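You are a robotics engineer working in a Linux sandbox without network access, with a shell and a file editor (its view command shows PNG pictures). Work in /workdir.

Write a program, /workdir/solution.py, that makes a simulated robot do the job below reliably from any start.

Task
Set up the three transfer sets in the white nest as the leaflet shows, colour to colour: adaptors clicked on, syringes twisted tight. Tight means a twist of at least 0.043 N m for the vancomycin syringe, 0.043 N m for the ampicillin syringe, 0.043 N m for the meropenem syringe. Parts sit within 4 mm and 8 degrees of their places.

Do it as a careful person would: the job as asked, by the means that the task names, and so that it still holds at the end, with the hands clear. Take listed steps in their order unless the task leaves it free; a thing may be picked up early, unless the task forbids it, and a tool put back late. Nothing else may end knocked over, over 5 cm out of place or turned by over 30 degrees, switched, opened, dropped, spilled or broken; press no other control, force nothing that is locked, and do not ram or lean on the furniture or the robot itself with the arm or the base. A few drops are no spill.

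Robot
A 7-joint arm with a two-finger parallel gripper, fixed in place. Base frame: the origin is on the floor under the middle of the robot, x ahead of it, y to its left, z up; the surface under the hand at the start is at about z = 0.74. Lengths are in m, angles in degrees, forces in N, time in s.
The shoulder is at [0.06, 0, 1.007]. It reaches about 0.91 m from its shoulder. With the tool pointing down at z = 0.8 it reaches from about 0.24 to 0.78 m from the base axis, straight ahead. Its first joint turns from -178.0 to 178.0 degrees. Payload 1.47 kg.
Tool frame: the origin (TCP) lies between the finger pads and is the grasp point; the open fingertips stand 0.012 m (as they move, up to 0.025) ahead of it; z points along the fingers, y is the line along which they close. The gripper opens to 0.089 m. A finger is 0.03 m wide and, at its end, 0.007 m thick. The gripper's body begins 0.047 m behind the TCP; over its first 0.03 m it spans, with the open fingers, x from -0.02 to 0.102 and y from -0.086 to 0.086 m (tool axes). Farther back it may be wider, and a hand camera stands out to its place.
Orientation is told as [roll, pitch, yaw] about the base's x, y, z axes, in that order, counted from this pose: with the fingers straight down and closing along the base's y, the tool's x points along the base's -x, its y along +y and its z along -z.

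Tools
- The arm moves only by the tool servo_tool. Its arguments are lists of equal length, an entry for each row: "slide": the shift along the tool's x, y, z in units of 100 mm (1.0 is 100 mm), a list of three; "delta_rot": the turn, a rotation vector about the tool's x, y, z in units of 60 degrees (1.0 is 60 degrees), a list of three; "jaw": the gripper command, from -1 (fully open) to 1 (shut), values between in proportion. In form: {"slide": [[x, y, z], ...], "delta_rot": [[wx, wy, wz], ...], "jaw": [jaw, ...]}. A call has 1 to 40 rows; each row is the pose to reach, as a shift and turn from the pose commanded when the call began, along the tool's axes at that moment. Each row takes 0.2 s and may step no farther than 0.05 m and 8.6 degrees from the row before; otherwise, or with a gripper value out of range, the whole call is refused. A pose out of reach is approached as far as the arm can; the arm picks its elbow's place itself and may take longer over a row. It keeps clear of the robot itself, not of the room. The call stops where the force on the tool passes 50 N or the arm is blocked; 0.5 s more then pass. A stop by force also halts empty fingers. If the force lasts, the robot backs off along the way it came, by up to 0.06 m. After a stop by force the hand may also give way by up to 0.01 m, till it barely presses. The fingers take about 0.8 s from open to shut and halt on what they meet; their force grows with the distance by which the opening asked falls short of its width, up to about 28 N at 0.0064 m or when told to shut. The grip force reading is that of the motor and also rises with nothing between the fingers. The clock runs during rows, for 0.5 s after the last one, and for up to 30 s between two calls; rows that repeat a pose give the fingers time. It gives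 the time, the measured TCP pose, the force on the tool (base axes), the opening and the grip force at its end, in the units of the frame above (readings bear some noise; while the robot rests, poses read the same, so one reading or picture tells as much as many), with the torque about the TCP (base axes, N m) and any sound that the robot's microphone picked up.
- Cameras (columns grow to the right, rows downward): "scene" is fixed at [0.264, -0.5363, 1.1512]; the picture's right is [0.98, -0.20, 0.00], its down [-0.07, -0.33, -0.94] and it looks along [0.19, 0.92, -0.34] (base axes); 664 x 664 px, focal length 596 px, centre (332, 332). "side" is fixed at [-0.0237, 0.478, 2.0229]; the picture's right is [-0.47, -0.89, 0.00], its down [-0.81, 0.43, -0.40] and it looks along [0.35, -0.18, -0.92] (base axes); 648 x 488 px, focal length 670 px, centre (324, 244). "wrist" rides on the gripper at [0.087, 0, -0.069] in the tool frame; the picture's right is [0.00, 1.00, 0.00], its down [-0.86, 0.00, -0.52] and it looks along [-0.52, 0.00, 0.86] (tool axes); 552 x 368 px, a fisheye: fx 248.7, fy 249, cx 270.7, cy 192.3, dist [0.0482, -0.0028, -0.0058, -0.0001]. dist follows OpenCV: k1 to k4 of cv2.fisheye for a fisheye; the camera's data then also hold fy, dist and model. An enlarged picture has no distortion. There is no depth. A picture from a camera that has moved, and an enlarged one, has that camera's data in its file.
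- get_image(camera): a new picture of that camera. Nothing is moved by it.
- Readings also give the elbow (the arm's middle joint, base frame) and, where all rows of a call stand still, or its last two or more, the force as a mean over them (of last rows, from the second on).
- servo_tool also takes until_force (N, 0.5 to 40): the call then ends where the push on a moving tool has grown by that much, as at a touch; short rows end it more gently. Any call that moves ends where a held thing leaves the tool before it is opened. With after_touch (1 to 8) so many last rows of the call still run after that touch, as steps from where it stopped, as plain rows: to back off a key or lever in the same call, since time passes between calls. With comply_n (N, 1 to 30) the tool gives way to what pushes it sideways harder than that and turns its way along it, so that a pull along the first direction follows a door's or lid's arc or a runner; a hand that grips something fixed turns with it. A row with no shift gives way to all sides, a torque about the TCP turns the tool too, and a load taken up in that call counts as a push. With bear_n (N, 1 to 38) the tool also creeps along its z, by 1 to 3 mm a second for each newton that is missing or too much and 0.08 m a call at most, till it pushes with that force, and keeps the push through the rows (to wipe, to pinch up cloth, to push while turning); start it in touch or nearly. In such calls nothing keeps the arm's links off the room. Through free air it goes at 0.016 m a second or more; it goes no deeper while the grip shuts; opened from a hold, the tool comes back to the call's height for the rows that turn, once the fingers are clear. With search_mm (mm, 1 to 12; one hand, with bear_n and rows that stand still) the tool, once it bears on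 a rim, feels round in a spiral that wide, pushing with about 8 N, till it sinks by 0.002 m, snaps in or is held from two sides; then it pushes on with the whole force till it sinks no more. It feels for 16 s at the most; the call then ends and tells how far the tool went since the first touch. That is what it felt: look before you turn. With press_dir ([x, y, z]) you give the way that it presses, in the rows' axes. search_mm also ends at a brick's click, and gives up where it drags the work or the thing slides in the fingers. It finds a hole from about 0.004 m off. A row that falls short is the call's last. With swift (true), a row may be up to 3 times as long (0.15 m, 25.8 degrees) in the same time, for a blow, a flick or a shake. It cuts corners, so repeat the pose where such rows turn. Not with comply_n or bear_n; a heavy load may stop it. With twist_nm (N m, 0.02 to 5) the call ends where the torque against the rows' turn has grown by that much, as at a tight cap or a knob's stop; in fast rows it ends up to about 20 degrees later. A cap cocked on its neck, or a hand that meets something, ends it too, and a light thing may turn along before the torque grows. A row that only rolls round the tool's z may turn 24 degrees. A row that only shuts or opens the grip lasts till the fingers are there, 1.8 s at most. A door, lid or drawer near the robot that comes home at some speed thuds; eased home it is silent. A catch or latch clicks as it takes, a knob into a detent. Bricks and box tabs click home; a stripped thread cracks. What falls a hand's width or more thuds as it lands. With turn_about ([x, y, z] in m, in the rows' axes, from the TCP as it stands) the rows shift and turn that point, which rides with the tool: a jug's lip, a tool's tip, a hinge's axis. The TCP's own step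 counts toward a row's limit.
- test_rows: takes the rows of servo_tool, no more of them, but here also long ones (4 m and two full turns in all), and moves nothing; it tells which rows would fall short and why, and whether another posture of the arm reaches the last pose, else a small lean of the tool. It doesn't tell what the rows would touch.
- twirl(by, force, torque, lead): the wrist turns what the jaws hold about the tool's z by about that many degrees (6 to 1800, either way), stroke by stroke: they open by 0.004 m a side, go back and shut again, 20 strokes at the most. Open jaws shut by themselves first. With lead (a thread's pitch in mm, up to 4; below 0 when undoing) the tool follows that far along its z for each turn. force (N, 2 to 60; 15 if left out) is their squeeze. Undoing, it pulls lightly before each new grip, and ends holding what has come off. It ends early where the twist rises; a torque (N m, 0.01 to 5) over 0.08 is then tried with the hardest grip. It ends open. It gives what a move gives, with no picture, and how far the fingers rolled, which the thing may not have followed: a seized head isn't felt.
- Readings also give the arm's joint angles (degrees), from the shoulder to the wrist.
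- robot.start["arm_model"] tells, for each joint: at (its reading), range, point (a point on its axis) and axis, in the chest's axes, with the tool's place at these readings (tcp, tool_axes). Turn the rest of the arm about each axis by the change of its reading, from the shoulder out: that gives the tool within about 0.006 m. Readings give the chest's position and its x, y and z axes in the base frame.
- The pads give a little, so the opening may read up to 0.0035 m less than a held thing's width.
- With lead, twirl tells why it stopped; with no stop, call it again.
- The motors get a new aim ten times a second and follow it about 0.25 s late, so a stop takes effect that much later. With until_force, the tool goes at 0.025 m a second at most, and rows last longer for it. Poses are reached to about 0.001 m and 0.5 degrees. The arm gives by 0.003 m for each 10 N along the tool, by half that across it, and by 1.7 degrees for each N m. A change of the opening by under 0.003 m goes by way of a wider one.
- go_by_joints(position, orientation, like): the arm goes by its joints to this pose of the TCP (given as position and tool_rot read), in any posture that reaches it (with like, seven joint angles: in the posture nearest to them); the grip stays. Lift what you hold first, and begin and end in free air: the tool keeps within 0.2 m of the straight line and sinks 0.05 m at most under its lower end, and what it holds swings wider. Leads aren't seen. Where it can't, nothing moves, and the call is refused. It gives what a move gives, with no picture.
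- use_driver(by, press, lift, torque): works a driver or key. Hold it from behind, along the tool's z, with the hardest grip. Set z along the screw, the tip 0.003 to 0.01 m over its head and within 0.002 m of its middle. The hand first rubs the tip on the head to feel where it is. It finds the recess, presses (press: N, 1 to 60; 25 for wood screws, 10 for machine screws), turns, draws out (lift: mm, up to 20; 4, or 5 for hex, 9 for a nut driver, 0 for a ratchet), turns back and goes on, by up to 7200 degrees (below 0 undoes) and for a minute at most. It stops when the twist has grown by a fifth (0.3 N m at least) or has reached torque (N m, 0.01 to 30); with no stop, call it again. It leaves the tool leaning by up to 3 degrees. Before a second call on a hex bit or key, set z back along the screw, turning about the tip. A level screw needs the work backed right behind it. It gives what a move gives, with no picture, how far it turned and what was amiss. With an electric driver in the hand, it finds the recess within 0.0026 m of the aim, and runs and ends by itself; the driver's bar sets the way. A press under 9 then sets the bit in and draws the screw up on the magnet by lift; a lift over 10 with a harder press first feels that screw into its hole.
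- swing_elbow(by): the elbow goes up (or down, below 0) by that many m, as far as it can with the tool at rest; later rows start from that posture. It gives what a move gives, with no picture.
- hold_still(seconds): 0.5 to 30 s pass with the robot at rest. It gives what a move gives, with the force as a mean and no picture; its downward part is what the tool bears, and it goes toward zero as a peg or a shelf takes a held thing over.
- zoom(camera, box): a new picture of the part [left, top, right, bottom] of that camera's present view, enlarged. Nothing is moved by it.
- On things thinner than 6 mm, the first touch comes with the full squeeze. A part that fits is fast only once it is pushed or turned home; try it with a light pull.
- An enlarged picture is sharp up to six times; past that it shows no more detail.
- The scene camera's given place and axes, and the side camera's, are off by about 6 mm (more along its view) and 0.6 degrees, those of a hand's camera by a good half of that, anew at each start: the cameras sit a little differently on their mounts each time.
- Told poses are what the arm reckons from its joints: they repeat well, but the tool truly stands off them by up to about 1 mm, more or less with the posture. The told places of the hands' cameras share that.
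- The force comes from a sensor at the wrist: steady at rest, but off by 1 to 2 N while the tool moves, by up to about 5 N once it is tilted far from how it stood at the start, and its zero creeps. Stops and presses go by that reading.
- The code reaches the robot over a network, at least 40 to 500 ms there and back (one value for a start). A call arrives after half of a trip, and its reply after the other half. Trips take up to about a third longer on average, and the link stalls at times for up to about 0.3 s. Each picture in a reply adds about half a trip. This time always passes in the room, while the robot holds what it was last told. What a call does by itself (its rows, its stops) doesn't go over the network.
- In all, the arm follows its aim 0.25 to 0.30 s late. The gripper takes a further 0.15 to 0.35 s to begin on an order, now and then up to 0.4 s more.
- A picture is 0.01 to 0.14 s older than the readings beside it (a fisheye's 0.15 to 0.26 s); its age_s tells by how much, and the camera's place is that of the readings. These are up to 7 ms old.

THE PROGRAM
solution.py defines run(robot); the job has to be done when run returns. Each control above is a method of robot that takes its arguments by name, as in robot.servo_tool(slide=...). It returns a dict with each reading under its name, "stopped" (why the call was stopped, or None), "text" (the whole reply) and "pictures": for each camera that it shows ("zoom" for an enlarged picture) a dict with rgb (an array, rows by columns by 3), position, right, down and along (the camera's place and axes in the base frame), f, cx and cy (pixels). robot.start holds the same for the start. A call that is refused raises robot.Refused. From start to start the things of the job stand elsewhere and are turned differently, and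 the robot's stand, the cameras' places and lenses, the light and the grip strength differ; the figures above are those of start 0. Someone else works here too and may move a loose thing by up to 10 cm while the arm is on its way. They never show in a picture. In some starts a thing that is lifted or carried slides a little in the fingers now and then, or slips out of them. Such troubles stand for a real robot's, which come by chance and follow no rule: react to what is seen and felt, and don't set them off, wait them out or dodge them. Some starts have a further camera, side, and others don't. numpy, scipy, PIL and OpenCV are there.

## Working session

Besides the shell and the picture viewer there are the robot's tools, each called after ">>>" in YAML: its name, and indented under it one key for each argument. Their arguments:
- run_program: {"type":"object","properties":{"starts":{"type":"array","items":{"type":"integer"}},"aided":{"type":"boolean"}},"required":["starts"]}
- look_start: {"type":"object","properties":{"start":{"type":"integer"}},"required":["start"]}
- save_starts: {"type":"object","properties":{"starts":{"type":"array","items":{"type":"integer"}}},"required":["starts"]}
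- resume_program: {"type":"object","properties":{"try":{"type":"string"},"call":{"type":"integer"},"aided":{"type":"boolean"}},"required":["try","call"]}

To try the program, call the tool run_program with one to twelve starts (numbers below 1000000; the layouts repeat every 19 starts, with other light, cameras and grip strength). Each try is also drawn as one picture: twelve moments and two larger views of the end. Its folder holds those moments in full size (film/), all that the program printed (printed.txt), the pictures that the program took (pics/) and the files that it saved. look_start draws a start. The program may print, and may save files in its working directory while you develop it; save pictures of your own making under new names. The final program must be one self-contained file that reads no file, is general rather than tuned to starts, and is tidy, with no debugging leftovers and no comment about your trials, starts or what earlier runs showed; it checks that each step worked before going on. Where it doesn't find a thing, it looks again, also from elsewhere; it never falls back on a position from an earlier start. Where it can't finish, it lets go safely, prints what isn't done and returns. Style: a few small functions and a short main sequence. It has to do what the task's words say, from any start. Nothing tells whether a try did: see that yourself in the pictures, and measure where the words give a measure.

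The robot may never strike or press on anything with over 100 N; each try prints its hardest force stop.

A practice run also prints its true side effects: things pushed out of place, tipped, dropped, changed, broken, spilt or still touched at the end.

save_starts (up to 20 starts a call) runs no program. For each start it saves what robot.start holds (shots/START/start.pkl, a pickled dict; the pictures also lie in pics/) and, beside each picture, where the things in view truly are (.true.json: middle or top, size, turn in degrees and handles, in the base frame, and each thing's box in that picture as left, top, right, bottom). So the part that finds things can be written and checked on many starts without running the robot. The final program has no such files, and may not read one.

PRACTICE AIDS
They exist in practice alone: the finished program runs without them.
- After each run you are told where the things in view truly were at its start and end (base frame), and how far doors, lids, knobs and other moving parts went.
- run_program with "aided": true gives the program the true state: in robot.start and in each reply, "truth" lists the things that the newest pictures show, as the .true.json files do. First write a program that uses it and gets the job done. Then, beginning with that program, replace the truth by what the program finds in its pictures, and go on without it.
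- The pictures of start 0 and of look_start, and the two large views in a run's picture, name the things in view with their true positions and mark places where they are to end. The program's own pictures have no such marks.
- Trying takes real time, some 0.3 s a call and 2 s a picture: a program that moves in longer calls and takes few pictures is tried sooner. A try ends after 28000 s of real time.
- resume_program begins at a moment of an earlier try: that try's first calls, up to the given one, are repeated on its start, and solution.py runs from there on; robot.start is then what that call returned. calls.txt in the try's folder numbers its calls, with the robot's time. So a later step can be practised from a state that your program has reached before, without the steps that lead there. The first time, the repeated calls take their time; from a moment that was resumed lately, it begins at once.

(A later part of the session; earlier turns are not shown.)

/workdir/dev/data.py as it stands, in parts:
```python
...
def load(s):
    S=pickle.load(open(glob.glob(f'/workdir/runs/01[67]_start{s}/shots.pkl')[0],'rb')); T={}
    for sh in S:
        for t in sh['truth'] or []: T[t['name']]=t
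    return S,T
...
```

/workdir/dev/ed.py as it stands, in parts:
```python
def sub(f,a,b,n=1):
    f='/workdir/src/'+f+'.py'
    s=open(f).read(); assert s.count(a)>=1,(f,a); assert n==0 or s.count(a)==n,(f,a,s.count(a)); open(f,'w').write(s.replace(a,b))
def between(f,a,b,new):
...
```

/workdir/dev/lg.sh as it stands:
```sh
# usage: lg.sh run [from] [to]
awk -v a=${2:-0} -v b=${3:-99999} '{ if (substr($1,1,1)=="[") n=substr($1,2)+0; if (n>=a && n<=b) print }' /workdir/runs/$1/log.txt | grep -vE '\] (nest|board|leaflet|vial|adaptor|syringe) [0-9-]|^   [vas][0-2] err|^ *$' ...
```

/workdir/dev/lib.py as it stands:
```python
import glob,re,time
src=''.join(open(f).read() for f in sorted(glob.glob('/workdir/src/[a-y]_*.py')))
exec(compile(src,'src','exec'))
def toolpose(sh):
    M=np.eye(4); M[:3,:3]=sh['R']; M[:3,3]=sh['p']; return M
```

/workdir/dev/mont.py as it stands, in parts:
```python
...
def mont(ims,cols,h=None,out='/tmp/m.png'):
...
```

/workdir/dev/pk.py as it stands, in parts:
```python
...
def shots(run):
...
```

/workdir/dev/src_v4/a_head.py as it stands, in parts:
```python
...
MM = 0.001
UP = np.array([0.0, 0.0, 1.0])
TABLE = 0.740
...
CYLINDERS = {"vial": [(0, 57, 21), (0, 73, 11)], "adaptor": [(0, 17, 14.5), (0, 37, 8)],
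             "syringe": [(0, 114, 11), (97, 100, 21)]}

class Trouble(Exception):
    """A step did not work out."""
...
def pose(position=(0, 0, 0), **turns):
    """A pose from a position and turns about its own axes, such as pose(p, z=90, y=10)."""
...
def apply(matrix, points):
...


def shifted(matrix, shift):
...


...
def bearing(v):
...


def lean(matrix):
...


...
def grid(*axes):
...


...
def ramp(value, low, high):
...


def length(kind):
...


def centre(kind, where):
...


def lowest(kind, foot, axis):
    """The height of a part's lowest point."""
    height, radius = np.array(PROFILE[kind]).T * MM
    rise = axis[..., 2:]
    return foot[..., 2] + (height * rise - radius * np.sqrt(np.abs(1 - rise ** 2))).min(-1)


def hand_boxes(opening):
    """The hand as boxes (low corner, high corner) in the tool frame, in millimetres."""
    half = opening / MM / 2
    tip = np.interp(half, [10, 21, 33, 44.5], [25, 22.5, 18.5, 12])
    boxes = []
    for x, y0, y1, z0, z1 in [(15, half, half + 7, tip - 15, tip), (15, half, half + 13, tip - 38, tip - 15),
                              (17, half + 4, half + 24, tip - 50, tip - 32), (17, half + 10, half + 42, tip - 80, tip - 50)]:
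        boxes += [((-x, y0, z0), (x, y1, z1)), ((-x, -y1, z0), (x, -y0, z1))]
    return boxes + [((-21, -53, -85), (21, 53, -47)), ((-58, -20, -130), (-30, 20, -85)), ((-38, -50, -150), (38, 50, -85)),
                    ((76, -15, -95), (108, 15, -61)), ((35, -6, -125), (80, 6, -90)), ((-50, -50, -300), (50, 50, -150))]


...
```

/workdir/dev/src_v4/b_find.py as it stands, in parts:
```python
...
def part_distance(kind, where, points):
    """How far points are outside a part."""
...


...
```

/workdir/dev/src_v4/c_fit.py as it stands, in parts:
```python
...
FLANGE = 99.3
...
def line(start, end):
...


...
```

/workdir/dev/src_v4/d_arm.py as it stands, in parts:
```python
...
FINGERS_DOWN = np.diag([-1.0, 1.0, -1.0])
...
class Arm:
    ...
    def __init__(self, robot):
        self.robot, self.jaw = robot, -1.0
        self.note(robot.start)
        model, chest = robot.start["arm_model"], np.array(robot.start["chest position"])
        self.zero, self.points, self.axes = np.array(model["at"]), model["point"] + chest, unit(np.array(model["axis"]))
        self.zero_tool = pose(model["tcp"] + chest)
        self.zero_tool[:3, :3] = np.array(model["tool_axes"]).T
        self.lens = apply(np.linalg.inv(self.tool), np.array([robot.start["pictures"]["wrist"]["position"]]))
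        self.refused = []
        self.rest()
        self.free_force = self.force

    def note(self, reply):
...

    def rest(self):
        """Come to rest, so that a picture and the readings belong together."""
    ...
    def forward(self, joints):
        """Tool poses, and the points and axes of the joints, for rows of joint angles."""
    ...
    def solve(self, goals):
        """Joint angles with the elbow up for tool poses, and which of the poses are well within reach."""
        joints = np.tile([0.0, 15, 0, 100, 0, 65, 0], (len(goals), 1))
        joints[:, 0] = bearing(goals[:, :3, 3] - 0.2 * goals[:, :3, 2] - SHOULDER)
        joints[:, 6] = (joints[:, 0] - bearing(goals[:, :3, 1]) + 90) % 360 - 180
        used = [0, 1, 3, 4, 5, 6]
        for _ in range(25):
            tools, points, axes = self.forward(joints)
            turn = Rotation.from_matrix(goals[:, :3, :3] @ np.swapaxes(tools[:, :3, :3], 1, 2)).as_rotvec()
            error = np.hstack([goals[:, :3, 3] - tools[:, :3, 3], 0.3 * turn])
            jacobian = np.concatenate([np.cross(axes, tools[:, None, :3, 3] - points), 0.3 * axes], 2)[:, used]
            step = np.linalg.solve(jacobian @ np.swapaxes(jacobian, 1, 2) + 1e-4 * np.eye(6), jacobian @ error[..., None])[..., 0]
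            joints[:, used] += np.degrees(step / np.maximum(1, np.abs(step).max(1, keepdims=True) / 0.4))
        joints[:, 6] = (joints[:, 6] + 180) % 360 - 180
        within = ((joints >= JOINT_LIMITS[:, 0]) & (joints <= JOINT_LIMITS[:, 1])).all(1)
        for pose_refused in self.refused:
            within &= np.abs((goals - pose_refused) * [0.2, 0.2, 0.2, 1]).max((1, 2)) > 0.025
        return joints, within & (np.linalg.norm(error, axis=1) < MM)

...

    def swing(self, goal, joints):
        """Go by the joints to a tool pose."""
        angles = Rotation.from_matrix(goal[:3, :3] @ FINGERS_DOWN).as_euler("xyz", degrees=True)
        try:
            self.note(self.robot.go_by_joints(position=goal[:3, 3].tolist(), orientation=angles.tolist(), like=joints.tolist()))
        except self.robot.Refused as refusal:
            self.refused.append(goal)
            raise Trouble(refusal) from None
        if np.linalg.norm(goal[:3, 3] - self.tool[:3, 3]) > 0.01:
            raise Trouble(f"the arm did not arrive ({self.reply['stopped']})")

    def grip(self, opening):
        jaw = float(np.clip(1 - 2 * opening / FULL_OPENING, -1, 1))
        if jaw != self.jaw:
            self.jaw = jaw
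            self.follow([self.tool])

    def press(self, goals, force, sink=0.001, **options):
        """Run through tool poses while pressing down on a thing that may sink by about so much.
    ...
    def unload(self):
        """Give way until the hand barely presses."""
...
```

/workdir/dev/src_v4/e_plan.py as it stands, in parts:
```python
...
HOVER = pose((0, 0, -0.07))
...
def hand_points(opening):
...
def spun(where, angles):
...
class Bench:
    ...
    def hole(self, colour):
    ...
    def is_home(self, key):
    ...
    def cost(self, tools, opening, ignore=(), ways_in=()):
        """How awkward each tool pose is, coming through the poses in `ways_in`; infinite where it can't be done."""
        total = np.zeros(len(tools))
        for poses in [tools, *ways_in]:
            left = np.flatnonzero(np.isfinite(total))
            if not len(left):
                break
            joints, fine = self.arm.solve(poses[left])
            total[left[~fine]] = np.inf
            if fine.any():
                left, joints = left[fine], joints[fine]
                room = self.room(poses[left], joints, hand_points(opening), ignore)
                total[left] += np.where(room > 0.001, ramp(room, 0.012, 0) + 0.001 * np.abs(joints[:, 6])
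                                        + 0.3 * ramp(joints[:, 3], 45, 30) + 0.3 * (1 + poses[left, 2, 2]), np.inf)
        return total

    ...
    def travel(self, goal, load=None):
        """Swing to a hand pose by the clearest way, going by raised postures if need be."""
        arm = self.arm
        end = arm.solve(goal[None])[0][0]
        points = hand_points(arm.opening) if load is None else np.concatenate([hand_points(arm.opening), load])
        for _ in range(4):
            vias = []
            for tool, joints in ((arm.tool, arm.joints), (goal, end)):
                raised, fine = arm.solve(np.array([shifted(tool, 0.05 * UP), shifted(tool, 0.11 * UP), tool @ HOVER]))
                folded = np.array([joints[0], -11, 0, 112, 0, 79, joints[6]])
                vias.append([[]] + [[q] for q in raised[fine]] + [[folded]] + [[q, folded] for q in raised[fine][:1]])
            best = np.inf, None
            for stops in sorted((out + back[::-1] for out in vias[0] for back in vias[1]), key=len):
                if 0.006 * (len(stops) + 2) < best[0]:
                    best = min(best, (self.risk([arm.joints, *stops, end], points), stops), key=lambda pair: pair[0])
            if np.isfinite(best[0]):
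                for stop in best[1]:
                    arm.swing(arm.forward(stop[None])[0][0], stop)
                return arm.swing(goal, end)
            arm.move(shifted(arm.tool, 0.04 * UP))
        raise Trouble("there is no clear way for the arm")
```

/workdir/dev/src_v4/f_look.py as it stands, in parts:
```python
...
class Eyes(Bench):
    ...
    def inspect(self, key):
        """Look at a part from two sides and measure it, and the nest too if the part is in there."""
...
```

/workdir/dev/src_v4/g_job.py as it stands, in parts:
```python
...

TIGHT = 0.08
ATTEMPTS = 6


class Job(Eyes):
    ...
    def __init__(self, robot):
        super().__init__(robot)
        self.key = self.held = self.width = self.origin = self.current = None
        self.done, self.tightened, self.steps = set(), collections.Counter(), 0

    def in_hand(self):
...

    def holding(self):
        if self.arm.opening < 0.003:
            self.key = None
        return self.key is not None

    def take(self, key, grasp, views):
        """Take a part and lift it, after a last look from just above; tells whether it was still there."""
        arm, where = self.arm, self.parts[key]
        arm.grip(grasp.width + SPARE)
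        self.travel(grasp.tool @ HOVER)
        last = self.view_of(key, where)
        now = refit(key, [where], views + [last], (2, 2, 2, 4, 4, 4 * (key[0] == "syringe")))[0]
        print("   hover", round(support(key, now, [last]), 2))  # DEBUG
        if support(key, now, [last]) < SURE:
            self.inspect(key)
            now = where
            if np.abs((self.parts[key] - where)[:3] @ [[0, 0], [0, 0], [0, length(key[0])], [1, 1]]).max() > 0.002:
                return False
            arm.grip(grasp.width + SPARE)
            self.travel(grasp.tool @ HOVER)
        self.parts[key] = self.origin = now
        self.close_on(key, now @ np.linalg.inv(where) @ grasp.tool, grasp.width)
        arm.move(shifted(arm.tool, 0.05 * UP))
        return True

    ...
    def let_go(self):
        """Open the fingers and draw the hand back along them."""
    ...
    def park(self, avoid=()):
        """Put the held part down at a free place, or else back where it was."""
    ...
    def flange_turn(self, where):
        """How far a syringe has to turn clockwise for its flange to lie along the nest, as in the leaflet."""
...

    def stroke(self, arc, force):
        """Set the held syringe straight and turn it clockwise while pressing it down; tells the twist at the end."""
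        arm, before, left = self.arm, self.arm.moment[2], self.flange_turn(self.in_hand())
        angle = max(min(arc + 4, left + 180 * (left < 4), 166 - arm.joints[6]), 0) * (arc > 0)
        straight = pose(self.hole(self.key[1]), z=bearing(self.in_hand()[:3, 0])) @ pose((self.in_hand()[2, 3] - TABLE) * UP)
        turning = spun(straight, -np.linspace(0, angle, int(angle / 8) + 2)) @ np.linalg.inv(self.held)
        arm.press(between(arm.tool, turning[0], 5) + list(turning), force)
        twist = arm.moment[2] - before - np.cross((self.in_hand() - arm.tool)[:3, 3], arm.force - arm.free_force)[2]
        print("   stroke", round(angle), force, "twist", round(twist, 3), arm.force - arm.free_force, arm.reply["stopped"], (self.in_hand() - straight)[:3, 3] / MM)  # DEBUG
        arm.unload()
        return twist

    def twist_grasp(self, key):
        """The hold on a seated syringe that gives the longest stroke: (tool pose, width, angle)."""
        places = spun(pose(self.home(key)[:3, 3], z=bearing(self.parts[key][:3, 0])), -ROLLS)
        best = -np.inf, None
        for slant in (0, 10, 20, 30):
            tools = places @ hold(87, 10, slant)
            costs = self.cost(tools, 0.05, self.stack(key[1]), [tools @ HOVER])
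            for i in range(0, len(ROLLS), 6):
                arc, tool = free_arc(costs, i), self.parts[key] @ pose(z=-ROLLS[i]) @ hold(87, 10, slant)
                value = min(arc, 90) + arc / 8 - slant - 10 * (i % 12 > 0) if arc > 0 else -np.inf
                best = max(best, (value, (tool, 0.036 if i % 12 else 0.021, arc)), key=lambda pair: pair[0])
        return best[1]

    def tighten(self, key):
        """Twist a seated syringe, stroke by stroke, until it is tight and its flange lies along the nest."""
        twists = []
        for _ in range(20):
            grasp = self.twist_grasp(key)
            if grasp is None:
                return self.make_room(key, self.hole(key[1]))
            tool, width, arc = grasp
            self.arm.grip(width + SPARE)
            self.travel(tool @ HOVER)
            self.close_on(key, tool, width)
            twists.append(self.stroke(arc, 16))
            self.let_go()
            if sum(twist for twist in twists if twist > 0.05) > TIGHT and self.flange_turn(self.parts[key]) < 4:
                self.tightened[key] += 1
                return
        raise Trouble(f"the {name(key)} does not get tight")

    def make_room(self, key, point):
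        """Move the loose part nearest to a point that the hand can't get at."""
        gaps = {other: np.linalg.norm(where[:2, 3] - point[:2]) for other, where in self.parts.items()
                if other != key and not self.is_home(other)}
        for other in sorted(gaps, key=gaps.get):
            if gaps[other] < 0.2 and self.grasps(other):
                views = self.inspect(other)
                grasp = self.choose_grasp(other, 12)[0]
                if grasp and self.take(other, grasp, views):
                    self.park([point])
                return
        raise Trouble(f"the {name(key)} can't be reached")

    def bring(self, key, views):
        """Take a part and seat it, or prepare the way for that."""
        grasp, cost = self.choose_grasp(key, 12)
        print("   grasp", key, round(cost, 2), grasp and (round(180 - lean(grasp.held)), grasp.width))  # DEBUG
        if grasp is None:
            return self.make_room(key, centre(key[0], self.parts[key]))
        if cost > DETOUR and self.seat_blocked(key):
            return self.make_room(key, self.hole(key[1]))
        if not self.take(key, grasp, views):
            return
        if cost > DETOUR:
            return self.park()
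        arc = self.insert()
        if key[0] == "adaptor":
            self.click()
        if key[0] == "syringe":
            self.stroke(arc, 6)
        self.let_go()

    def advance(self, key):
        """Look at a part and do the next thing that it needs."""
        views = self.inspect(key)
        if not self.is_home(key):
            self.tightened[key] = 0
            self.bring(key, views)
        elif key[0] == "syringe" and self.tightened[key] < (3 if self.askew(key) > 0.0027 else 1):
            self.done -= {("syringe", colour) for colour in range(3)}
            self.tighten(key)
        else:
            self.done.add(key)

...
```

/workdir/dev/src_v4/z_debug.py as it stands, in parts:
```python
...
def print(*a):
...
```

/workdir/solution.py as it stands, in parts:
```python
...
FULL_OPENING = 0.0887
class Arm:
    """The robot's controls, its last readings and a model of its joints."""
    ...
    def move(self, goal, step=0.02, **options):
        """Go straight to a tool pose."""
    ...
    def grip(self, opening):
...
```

```bash
cd /workdir; sh dev/lg.sh 027_start20 50 70 | cut -c1-220; sh dev/lg.sh 027_start20 232 275 | cut -c1-220; cat dev/pk.py; cat dev/mont.py; cd dev; python3 - <<'E'
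from pk import shots
last={}
for s in shots('027_start20'):
    if s['n']>275: break
    for t in s['truth'] or []:
        if t['name'] in('meropenem syringe','blue vial adaptor','open vancomycin vial'):
            v=(t['centre'],round(t['yaw']),t['tilt'])
            if last.get(t['name'])!=v: print('  ',s['n'],t['name'],v, s['tool'][:3,3].round(3), s['w'])
            last[t['name']]=v
E
```

```text
50 p16 nest support 0.88
50 p16 moved nest err [0.9 -0.7] yaw -0.0 at [0.728 0.012]
50 p16 NEST nest err [0.9 -0.7] yaw -0.0 at [0.728 0.012]
50 p16 SURVEY mount [-0.0015 0.0004 -0.0017 0.0074 -0.0044 0.005] nest [0.7289 0.0113] -101.04 [0.728, 0.012, 0.755] -101.0 
56 p18 backing ('vial', 0) 0.86
56 p18 INSPECT v0 err [1.3 0.7 -1.5] lean 0.2/0
56 p18 grasp ('vial', 0) 0.22 (0, 0.042)
60 p19 hover 0.55
64 p19 TAKEN v0 err [-13.3 -11.5 47.3] lean 0.2/0 w 0.0332 held [0.0006 0. 0.0569] 180.0
64 p19 Looking again: the blue vial can't be seated as it is held.
65 p19 * go_by_joints the held thing left the tool; the commanded pose is now the measured one None [0.4, 0.6, 1.4] 
65 p19 Looking again: the arm did not arrive (the held thing left the tool; the commanded pose is now the measured one).
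237 p69 backing ('adaptor', 0) 0.68
237 p69 INSPECT a0 err [1.1 -0.9 0.2] lean 1.5/0
237 p69 grasp ('adaptor', 0) 0.77 (0, 0.015)
243 p70 hover 0.8
247 p70 TAKEN a0 err [1.7 -0.8 -0.8] lean 0.6/0 w 0.0148 held [-0.0004 0. 0.0433] 179.8
251 p71 in hand 0.46 [-0. 0.4 0.3] 0.1
251 p71 HOLD a0 err [0.7 0.1 -0.2] lean 0.2/1 q [7.3 54.6 -0.8 46.4 0.5 79.2 -2.8]
255 p72 touch gap 0.0011
256 p72 * servo_tool None snap [-2.3, 1.4, 22.1] 
256 p72 click snap -0.0006 [-1.8 1.1 22.2]
257 p72 unloaded -0.0007 [0.4 1.7 2.7]
268 p76 nest votes 609 561 710 [-0.2 0.2]
268 p76 backing ('adaptor', 0) 0.84
268 p76 INSPECT a0 err [1.6 -0.4 -1.4] lean 0.6/0
import pickle, cv2, glob, numpy as np
def shots(run):
    out=[]
    with open(glob.glob(f'/workdir/runs/{run}/shots.pk')[0],'rb') as f:
        while True:
            try: s=pickle.load(f)
            except EOFError: break
            s['pic']['rgb']=cv2.imdecode(s['pic']['rgb'],1); out.append(s)
    return out
import sys,pickle,cv2,numpy as np
def mont(ims,cols,h=None,out='/tmp/m.png'):
    h=h or max(i.shape[0] for i in ims)
    ims=[cv2.resize(i,(int(i.shape[1]*h/i.shape[0]),h),interpolation=cv2.INTER_AREA) for i in ims]
    rows=[np.hstack(ims[i:i+cols]) for i in range(0,len(ims),cols)]
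    W=max(r.shape[1] for r in rows)
    cv2.imwrite(out,np.vstack([np.pad(r,((0,0),(0,W-r.shape[1]),(0,0))) for r in rows])[...,::-1])
if __name__=='__main__':
    S=pickle.load(open(sys.argv[1]+'/shots.pkl','rb'))
    if len(sys.argv)==2:
        for i,s in enumerate(S): print(i,s['cam'],s['tag'],s['pic']['rgb'].shape,s['pic']['f'],s['p'],s['w'])
    else: mont([S[int(i)]['pic']['rgb'] for i in sys.argv[2].split(',')],int(sys.argv[3]),int(sys.argv[4]) if len(sys.argv)>4 else None)
   3 open vancomycin vial ([0.406, 0.124, 0.776], -52, 0) [0.387 0.095 1.07 ] 0.0888
   3 blue vial adaptor ([0.461, 0.419, 0.758], -135, 0) [0.387 0.095 1.07 ] 0.0888
   3 meropenem syringe ([0.513, 0.378, 0.797], 19, 0) [0.387 0.095 1.07 ] 0.0888
   66 open vancomycin vial ([0.42, 0.136, 0.776], -48, 0) [0.407 0.124 0.845] 0.0
   147 open vancomycin vial ([0.749, 0.084, 0.839], -148, 0) [0.75  0.084 0.857] 0.0412
   159 open vancomycin vial ([0.748, 0.084, 0.787], -148, 0) [0.712 0.079 0.923] 0.0604
   251 blue vial adaptor ([0.749, 0.083, 0.873], -132, 1) [0.75  0.083 0.897] 0.0148
   251 meropenem syringe ([0.783, 0.042, 0.901], 29, 29) [0.75  0.083 0.897] 0.0148
   252 meropenem syringe ([0.783, 0.043, 0.901], 28, 29) [0.75  0.083 0.897] 0.0148
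   263 open vancomycin vial ([0.748, 0.084, 0.787], -149, 0) [0.713 0.08  0.925] 0.0596
   263 blue vial adaptor ([0.748, 0.084, 0.832], -133, 0) [0.713 0.08  0.925] 0.0596
   263 meropenem syringe ([0.668, 0.048, 0.913], -52, 29) [0.713 0.08  0.925] 0.0596
   264 meropenem syringe ([0.658, 0.046, 0.913], -48, 28) [0.713 0.08  0.925] 0.0596
   267 meropenem syringe ([0.755, 0.105, 0.949], 106, 47) [0.713 0.079 0.926] 0.0596
   272 meropenem syringe ([0.522, 0.329, 0.757], -30, 90) [0.582 0.424 0.851] 0.0596
```

```bash
cd /workdir/dev; python3 - <<'E'
from pk import shots
from mont import mont
import numpy as np
np.set_printoptions(precision=1,suppress=True)
S=shots('027_start20')
ims=[]
for s in S:
    if 230<s['n']<272:
        T=s['tool']; t=[t for t in s['truth'] or [] if t['name']=='meropenem syringe']
        print(s['n'],s['stack'][-3:],(T[:3,3]*1000),s['w'],[ (np.linalg.inv(T)@np.r_[x['centre'],1])[:3]*1000 for x in t], 'orig',(np.linalg.inv(T)@np.r_[0.513,0.378,0.797,1])[:3]*1000)
        if s['n'] in (243,251,252,263,264,267): ims.append(s['pic']['rgb'])
mont(ims,3,400)
E
ls ../runs/027_start20/film; sed -n 236,252p ../runs/027_start20/calls.txt
```

```text
232 ['g', 'view_of', 'close_up'] [399.2 353.5 811.8] 0.0604 [array([ 35.1, -69.7,  87.6])] orig [ 35.1 -69.7  87.6]
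237 ['g', 'view_of', 'close_up'] [461.5 419.3 858.8] 0.0604 [array([-59.9, -27.7,  61.8])] orig [-59.9 -27.7  61.8]
243 ['g', 'view_of', 'close_up'] [460.1 419.2 851.8] 0.0296 [array([47.2, 46. , 56.2])] orig [47.2 46.  56.2]
251 ['g', 'view_of', 'close_up'] [750.3  82.9 897.3] 0.0148 [array([25.5, 45.7, -3.6])] orig [-185.  -330.6   99.8]
252 ['insert', 'view_of_nest', 'close_up'] [750.3  82.9 897.3] 0.0148 [array([25.7, 44.8, -3.6])] orig [-185.  -330.6   99.8]
263 ['g', 'view_of', 'close_up'] [712.8  79.5 925.1] 0.0596 [array([25.8, 49.5, -5.1])] orig [-320.6  195.9   65.3]
264 ['<lambda>', 'view_of_nest', 'close_up'] [712.8  79.5 925.1] 0.0596 [array([26.6, 59.1, -8.5])] orig [-320.6  195.9   65.3]
267 ['g', 'view_of', 'close_up'] [712.8  79.  925.5] 0.0596 [array([20.9, 50.3, -6.5])] orig [ 320.  -198.1   64.6]
268 ['<lambda>', 'view_of_nest', 'close_up'] [712.8  79.  925.5] 0.0596 [array([20.9, 50.3, -6.5])] orig [ 320.  -198.1   64.6]
00_0s.png
01_31s.png
02_98s.png
03_137s.png
04_216s.png
05_302s.png
06_471s.png
07_651s.png
08_807s.png
09_913s.png
10_1127s.png
11_1293s.png
236 391.5 s hold_still
237 391.6 s zoom
238 394.5 s servo_tool
239 396.9 s go_by_joints
240 400.9 s go_by_joints
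241 401.9 s go_by_joints
242 403.1 s hold_still
243 403.2 s zoom
244 404.6 s servo_tool
245 407.1 s servo_tool
246 408.6 s servo_tool
247 410.1 s servo_tool
248 411.6 s go_by_joints
249 413.4 s go_by_joints
250 414.5 s hold_still
251 414.6 s zoom
252 416.1 s zoom
```

View /tmp/m.png

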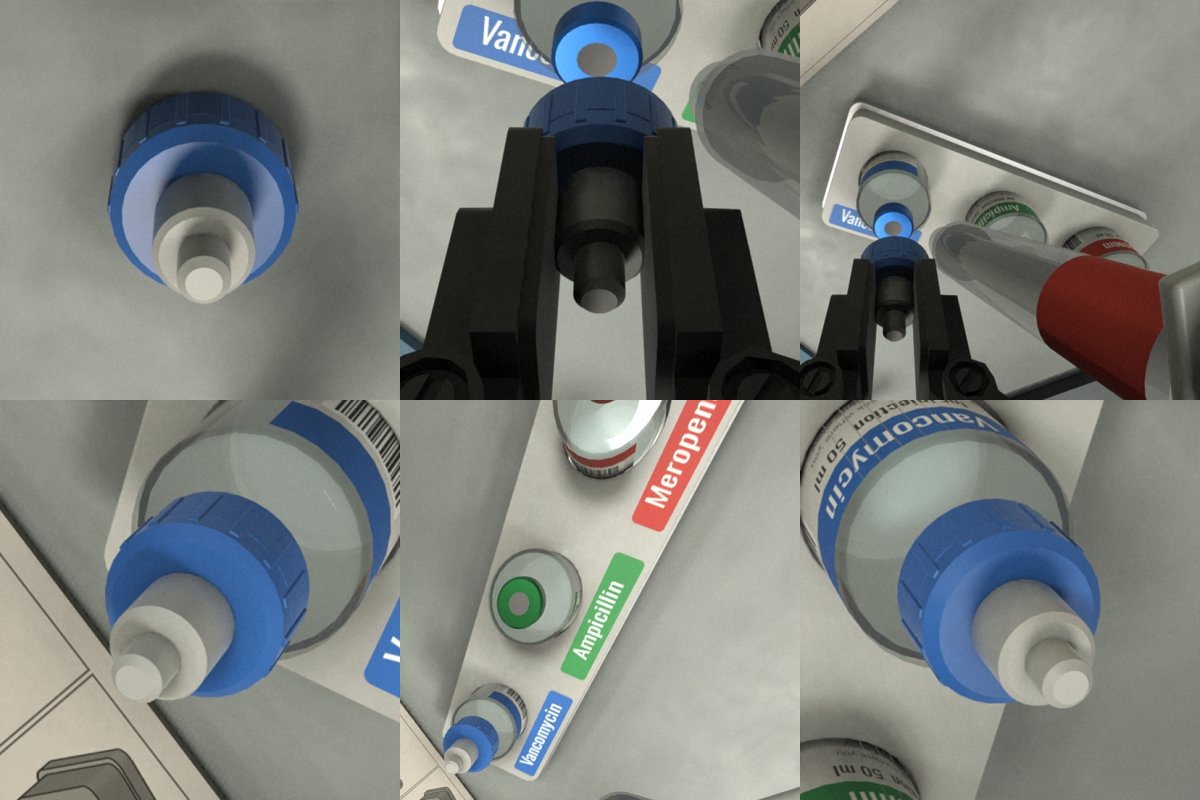

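```bash
cd /workdir/dev; export OMP_NUM_THREADS=1 OPENBLAS_NUM_THREADS=1; python3 - <<'E'
from lib import *
from pk import shots
np.set_printoptions(precision=1,suppress=True)
S=shots('027_start20')
s=[s for s in S if s['n']==243][0]
W=s['parts'][('syringe',2)]; print('est',centre('syringe',W)*1000, lean(W))
Wt=pose([0.513,0.378,0.74],z=19)
T=s['tool']@np.linalg.inv(HOVER)
print(T[:3,3]*1000, bearing(T[:3,0]))
for w in (0.029,0.015):
  for up in (0,0.02,0.05):
    P=apply(shifted(T,up*UP),hand_points(w))
    print(w,up,[part_distance('syringe',X,P).min()*1000 for X in (W,Wt)])
print((np.linalg.inv(T)@Wt)[:3,3]*1000, apply(np.linalg.inv(T)@Wt, grid([-18, 18], [-10.5, 10.5], [FLANGE])*MM)*1000)
s=[s for s in S if s['n']==251][0]; print(bearing(s['tool'][:3,0]))
E
ls ../runs/027_start20/pics | head -5; ls ../runs/027_start20/pics | wc -l
```

```text
est [513.1 379.2 798.8] 0.0
[461.5 418.6 781.8] 6.10000000000001
0.029 0 [np.float64(7.298116411580829), np.float64(7.2323520502510945)]
0.029 0.02 [np.float64(10.426032632617884), np.float64(10.827436954482888)]
0.029 0.05 [np.float64(9.935878740817952), np.float64(9.967472834042416)]
0.015 0 [np.float64(7.298116411580829), np.float64(7.2323520502510945)]
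0.015 0.02 [np.float64(10.270498564957132), np.float64(10.180012947938309)]
0.015 0.05 [np.float64(12.040342044056938), np.float64(12.31032329348399)]
[46.1 45.4 43.2] [[ 32.8  60.7 -56.2]
 [ 28.1  40.2 -56.5]
 [ 67.9  52.7 -55.6]
 [ 63.2  32.2 -55.9]]
9.5
000_scene.json
000_scene.png
000_side.json
000_side.png
000_wrist.json
360
```

View /workdir/start0/pics/000_scene.png

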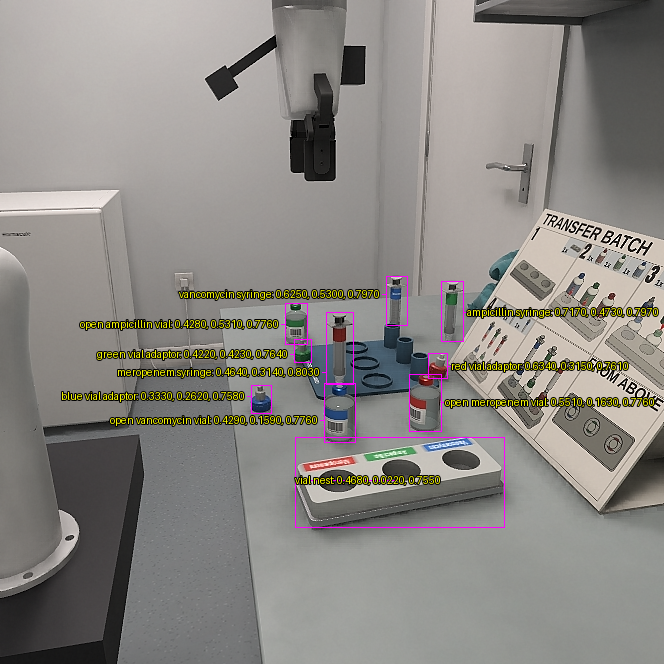

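```bash
cd /workdir; cat src/[a-e]_*.py > solution.py; cat >> solution.py <<'E'

def run(robot):
    import pickle
    np.set_printoptions(precision=3, suppress=True, linewidth=200)
    s0 = pickle.load(open('/workdir/shots/20/start.pkl', 'rb'))
    class R:
        start = s0; Refused = robot.Refused
        def __getattr__(s, n): return getattr(robot, n)
    arm = Arm(R()); arm.jaw = 1 - 2 * 0.029 / FULL_OPENING
    def look(tag):
        r = robot.get_image(camera='wrist'); r2 = robot.zoom(camera='scene', box=[250, 150, 550, 450])
        cv2.imwrite(f'z_{tag}.png', r2['pictures']['zoom']['rgb'][..., ::-1])
        print(tag, arm.tool[:3, 3], arm.force, [(t['centre'], t['tilt'], t['yaw']) for t in r['truth'] + r2['truth'] if t['name'] == 'meropenem syringe'][:1])
    look('0')
    top = arm.tool
    goal = shifted(top @ np.linalg.inv(HOVER), [0.0014, -0.0006, 0])
    arm.move(goal @ pose(-0.035 * UP)); look('1')
    arm.move(goal @ pose(-0.018 * UP), 0.005, until_force=5); look('2')
    arm.move(goal, 0.005, until_force=5); look('3')
    arm.grip(0); look('4')
    arm.move(shifted(arm.tool, 0.015 * UP)); look('5')
    arm.move(shifted(arm.tool, 0.035 * UP)); look('6')
E
```

```text
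(no output)
```

>>> resume_program:
  try: "027_start20"
  call: 243
  aided: true

```text
start 20: the program ran to its end; ended at 416 s after 21 calls; force stops 0; side effects: dock adaptor0 is still touched; dock syringe2 is still touched; picture: runs/031_start20/film.png
truly, at the start (base frame, m): vial nest middle [0.728, 0.012, 0.755], turned -101.0 degrees; open vancomycin vial middle [0.406, 0.124, 0.776], turned -52.0 degrees; open ampicillin vial middle [0.567, 0.092, 0.776], turned 103.0 degrees; open meropenem vial middle [0.355, 0.243, 0.782], turned 65.0 degrees; blue vial adaptor middle [0.461, 0.419, 0.758], turned -135.0 degrees; vancomycin syringe middle [0.447, 0.083, 0.797], turned 20.0 degrees; green vial adaptor middle [0.61, 0.447, 0.758], turned 99.0 degrees; ampicillin syringe middle [0.398, 0.402, 0.797], turned 43.0 degrees; red vial adaptor middle [0.525, -0.02, 0.758], turned -158.0 degrees; meropenem syringe middle [0.513, 0.378, 0.797], turned 19.0 degrees; transfer set board middle [0.491, 0.244, 0.763], turned -45.0 degrees
truly, at the end (base frame, m): vial nest middle [0.728, 0.012, 0.755], turned -101.0 degrees; open vancomycin vial middle [0.748, 0.084, 0.787], turned -148.0 degrees; open ampicillin vial middle [0.734, 0.01, 0.787], turned 137.0 degrees; open meropenem vial middle [0.72, -0.063, 0.787], turned 73.0 degrees; blue vial adaptor middle [0.462, 0.419, 0.809], turned -135.0 degrees; vancomycin syringe middle [0.447, 0.083, 0.797], turned 20.0 degrees; green vial adaptor middle [0.61, 0.447, 0.758], turned 99.0 degrees; ampicillin syringe middle [0.398, 0.402, 0.797], turned 43.0 degrees; red vial adaptor middle [0.525, -0.02, 0.758], turned -158.0 degrees; meropenem syringe middle [0.493, 0.384,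 0.838], turned 25.0 degrees; transfer set board middle [0.491, 0.244, 0.763], turned -45.0 degrees; teal t-shirt middle [0.648, 0.686, 0.784], its own corners (two of the hem, then the upper outer ends) [[0.708, 0.759, 0.743], [0.653, 0.665, 0.742], [0.613, 0.834, 0.752], [0.739, 0.693, 0.741]], the middle of its top edge [0.547, 0.631, 0.745], 12% lying open; transfer batch leaflet middle [0.812, 0.264, 0.873], turned -44.0 degrees
0 [0.46  0.419 0.852] [-0.1  0.2  0.4] [([0.513, 0.378, 0.797], 0, 19.0)]
1 [0.462 0.418 0.817] [-0.3  0.  -0.1] [([0.513, 0.378, 0.797], 0, 19.0)]
2 [0.463 0.418 0.8  ] [-0.4  0.   0.5] [([0.513, 0.378, 0.797], 0, 19.0)]
3 [0.463 0.418 0.782] [0.4 0.4 0.1] [([0.513, 0.378, 0.797], 0, 19.0)]
4 [0.463 0.418 0.783] [0.3 0.2 0.1] [([0.513, 0.378, 0.797], 0, 19.0)]
5 [0.463 0.418 0.798] [0.  0.2 0.1] [([0.495, 0.385, 0.803], 26, 25.0)]
6 [0.463 0.419 0.834] [-0.2  0.1 -0.2] [([0.49, 0.38, 0.838], 31, 27.0)]
```

```bash
cd /workdir/dev; python3 - <<'E'
import cv2
from mont import mont
ims=[cv2.imread(f'/workdir/runs/031_start20/z_{i}.png')[...,::-1] for i in (3,4,5,6)]
import glob
W=sorted(glob.glob('/workdir/runs/031_start20/pics/*wrist.png')); print(W)
ims+=[cv2.imread(w)[...,::-1] for w in W[-4:-1]]
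mont(ims,4,420)
E
```

```text
['/workdir/runs/031_start20/pics/282_wrist.png', '/workdir/runs/031_start20/pics/285_wrist.png', '/workdir/runs/031_start20/pics/288_wrist.png', '/workdir/runs/031_start20/pics/291_wrist.png', '/workdir/runs/031_start20/pics/294_wrist.png', '/workdir/runs/031_start20/pics/297_wrist.png', '/workdir/runs/031_start20/pics/300_wrist.png']
```

View /tmp/m.png

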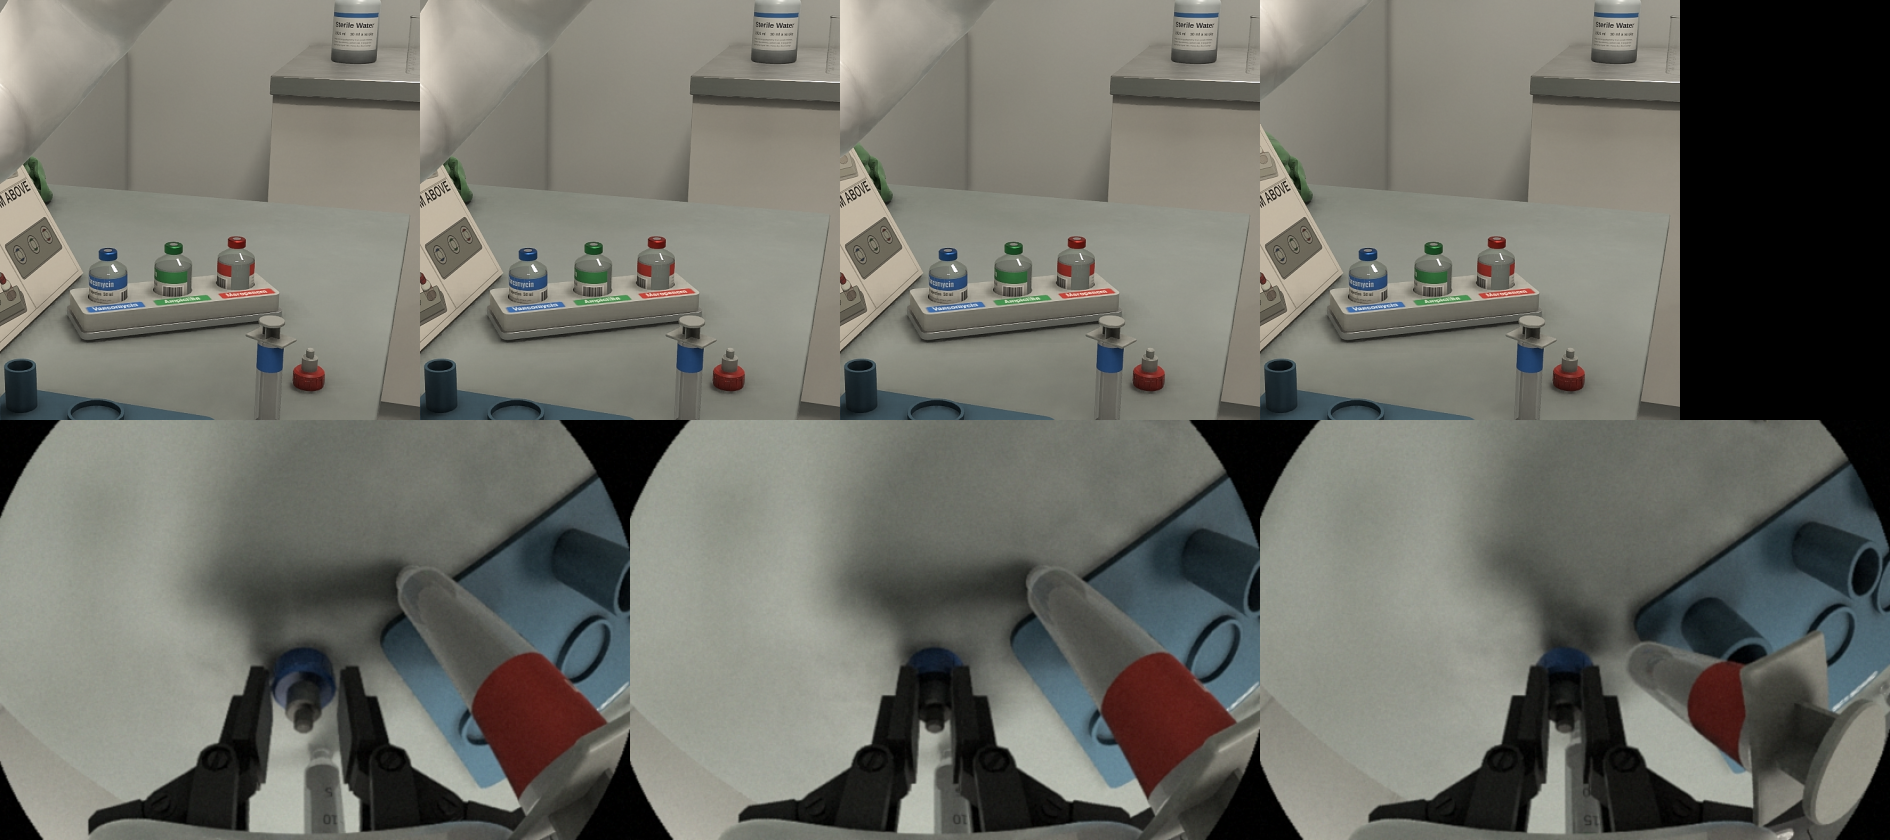

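```bash
cd /workdir/dev; cat ed.py; python3 - <<'E'
from ed import *
A,D,E_,F,G=[f'/workdir/src/{n}.py' for n in ('a_head','d_arm','e_plan','f_look','g_job')]
import inspect,ed
print(inspect.getsource(ed))
E
```

```text
def sub(f,a,b,n=1):
    f='/workdir/src/'+f+'.py'
    s=open(f).read(); assert s.count(a)>=1,(f,a); assert n==0 or s.count(a)==n,(f,a,s.count(a)); open(f,'w').write(s.replace(a,b))
def between(f,a,b,new):
    f='/workdir/src/'+f+'.py'
    s=open(f).read(); i=s.index(a); j=s.index(b,i) if b else len(s); open(f,'w').write(s[:i]+new+s[j:])
def sub(f,a,b,n=1):
    f='/workdir/src/'+f+'.py'
    s=open(f).read(); assert s.count(a)>=1,(f,a); assert n==0 or s.count(a)==n,(f,a,s.count(a)); open(f,'w').write(s.replace(a,b))
def between(f,a,b,new):
    f='/workdir/src/'+f+'.py'
    s=open(f).read(); i=s.index(a); j=s.index(b,i) if b else len(s); open(f,'w').write(s[:i]+new+s[j:])
```

```bash
cd /workdir/dev; export OMP_NUM_THREADS=1 OPENBLAS_NUM_THREADS=1; python3 - <<'E'
from ed import *
sub('a_head','(17, half + 10, half + 42, tip - 80, tip - 50)]','(25, half + 10, half + 42, tip - 80, tip - 50)]')
sub('a_head','((-21, -53, -85), (21, 53, -47))','((-26, -53, -85), (26, 53, -47))')
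sub('a_head','(97, 100, 21)]}','(92, 105, 21)]}')
sub('a_head','''def lowest(kind''','''def apart(kind, first, second):
    """How far a part's foot or top moves from one pose to another."""
    ends = np.array([0 * UP, length(kind) * UP])
    return np.linalg.norm(apply(first, ends) - apply(second, ends), axis=1).max()


def lowest(kind''')
sub('g_job','np.abs((self.parts[key] - where)[:3] @ [[0, 0], [0, 0], [0, length(key[0])], [1, 1]]).max() > 0.002','apart(key[0], self.parts[key], where) > 0.0025')
between('d_arm','    def swing(','    def grip(','''    def swing(self, goal, joints, splits=3):
        """Go by the joints to a tool pose; a way that is refused is taken in halves, and at last in a straight line."""
        angles = Rotation.from_matrix(goal[:3, :3] @ FINGERS_DOWN).as_euler("xyz", degrees=True)
        try:
            self.note(self.robot.go_by_joints(position=goal[:3, 3].tolist(), orientation=angles.tolist(), like=joints.tolist()))
        except self.robot.Refused:
            if splits:
                halfway = (self.joints + joints) / 2
                self.swing(self.forward(halfway[None])[0][0], halfway, splits - 1)
                self.swing(goal, joints, splits - 1)
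            else:
                self.move(goal)
        if np.linalg.norm(goal[:3, 3] - self.tool[:3, 3]) > 0.01:
            raise Trouble(f"the arm did not arrive ({self.reply['stopped'] or 'out of reach'})")

''')
sub('d_arm','''        for pose_refused in self.refused:
            within &= np.abs((goals - pose_refused) * [0.2, 0.2, 0.2, 1]).max((1, 2)) > 0.025
''','''        for missed in self.missed:
            within &= np.abs((goals - missed) * np.outer([1, 1, 0.3, 0], [0.2, 0.2, 0.2, 1])).max((1, 2)) > 0.025
''')
sub('d_arm','self.refused = []','self.missed = []')
sub('e_plan','''                return arm.swing(goal, end)
''','''                return arm.swing(goal, end)
''')
sub('d_arm','''            raise Trouble(f"the arm did not arrive''','''            self.missed += [goal] * (not self.reply["stopped"])
            raise Trouble(f"the arm did not arrive''')
sub('e_plan','''+ 0.3 * ramp(joints[:, 3], 45, 30) + 0.3 * (1 + poses[left, 2, 2]), np.inf)''','''+ 0.3 * ramp(joints[:, 3], 45, 30) + 0.2 * ramp(joints[:, 5], 20, 5)
                                        + 0.3 * (1 + poses[left, 2, 2]), np.inf)''')
# tightness
sub('g_job','''TIGHT = 0.08
ATTEMPTS = 6
''','''THREAD = 450  # how far a syringe turns from the start of its thread until it is home
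TIGHT = 0.08  # N m, well over the twist that is asked for
ATTEMPTS = 12
''')
sub('g_job','''        self.done, self.tightened, self.steps = set(), collections.Counter(), 0
''','''        self.done, self.moved_aside, self.steps = set(), set(), 0
        self.turned, self.tightened = collections.Counter(), collections.Counter()
''')
sub('g_job','''    def holding(self):
''','''    def holding(self):
        self.arm.rest()
''')
between('g_job','    def stroke(','    def twist_grasp(','''    def stroke(self, arc, force):
        """Set the held syringe straight, turn it clockwise while pressing it down, and let go; tells the last twist."""
        arm, key, start = self.arm, self.key, self.in_hand()
        left = self.flange_turn(start)
        angle = max(min(arc + 4, left + 180 * (left < 4), 166 - arm.joints[6]), 0) * (arc > 0)
        straight = pose(self.hole(key[1]) + (start[2, 3] - TABLE) * UP, z=bearing(start[:3, 0]))
        turning = spun(straight, -np.linspace(0, angle, int(angle / 8) + 2)) @ np.linalg.inv(self.held)
        arm.press(between(arm.tool, turning[0], 5) + list(turning), force)
        self.turned[key] += (bearing(start[:3, 0]) - bearing(self.in_hand()[:3, 0]) + 90) % 360 - 90
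        moment, push, lever = arm.moment, arm.force, (self.in_hand() - arm.tool)[:3, 3]
        info = arm.reply["stopped"], (self.in_hand() - straight)[:3, 3] / MM  # DEBUG
        arm.unload()
        self.let_go()
        print("   stroke", round(angle), force, "twist", round((moment - arm.moment - np.cross(lever, push - arm.force))[2], 3), round(self.turned[key]), push - arm.force, *info)  # DEBUG
        return (moment - arm.moment - np.cross(lever, push - arm.force))[2]

''')
between('g_job','            twists.append(self.stroke','                self.tightened[key] += 1','''            twist = self.stroke(arc, 16)
            felt += twist * (twist > 0.05 and self.turned[key] > THREAD - 15)
            if felt > TIGHT and self.turned[key] > THREAD + 30 and self.flange_turn(self.parts[key]) < 4:
''')
sub('g_job','        twists = []\n','        felt = 0\n')
sub('g_job','''        if key[0] == "syringe":
            self.stroke(arc, 6)
        self.let_go()
''','''        if key[0] == "syringe":
            return self.stroke(arc, 6)
        self.let_go()
''')
sub('g_job','            self.tightened[key] = 0\n','            self.turned[key] = self.tightened[key] = 0\n')
sub('g_job','''                if other != key and not self.is_home(other)}''','''                if other != key and (other, key) not in self.moved_aside and not self.is_home(other)}''')
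sub('g_job','''                    self.park([point])
''','''                    self.park([point])
                    self.moved_aside.add((other, key))
''')
E
cat mklay.py; python3 mklay.py
```

```text
from sv import *
import lib; lib.print=lambda *a:None
L={}
for run in sorted(r for r in glob.glob('/workdir/runs/0*') if int(r.split('/')[-1][:3]) in (19,23) or int(r.split('/')[-1][:3])>=27):
    n=int(run.split('start')[1])%19
    S=[s for s in shots(run.split('/')[-1]) if len(s['parts'])==9 and 'inspect' in s['stack']]
    if S: L[n]=(S[0]['fixtures'],S[0]['parts'])
pickle.dump(L,open('layouts.pk','wb')); print(sorted(L))Traceback (most recent call last):
  File "/workdir/dev/mklay.py", line 6, in <module>
    S=[s for s in shots(run.split('/')[-1]) if len(s['parts'])==9 and 'inspect' in s['stack']]
                  ~~~~~^^^^^^^^^^^^^^^^^^^^
  File "/workdir/dev/pk.py", line 4, in shots
    with open(glob.glob(f'/workdir/runs/{run}/shots.pk')[0],'rb') as f:
              ~~~~~~~~~~~~~~~~~~~~~~~~~~~~~~~~~~~~~~~~~~^^^
IndexError: list index out of range
```

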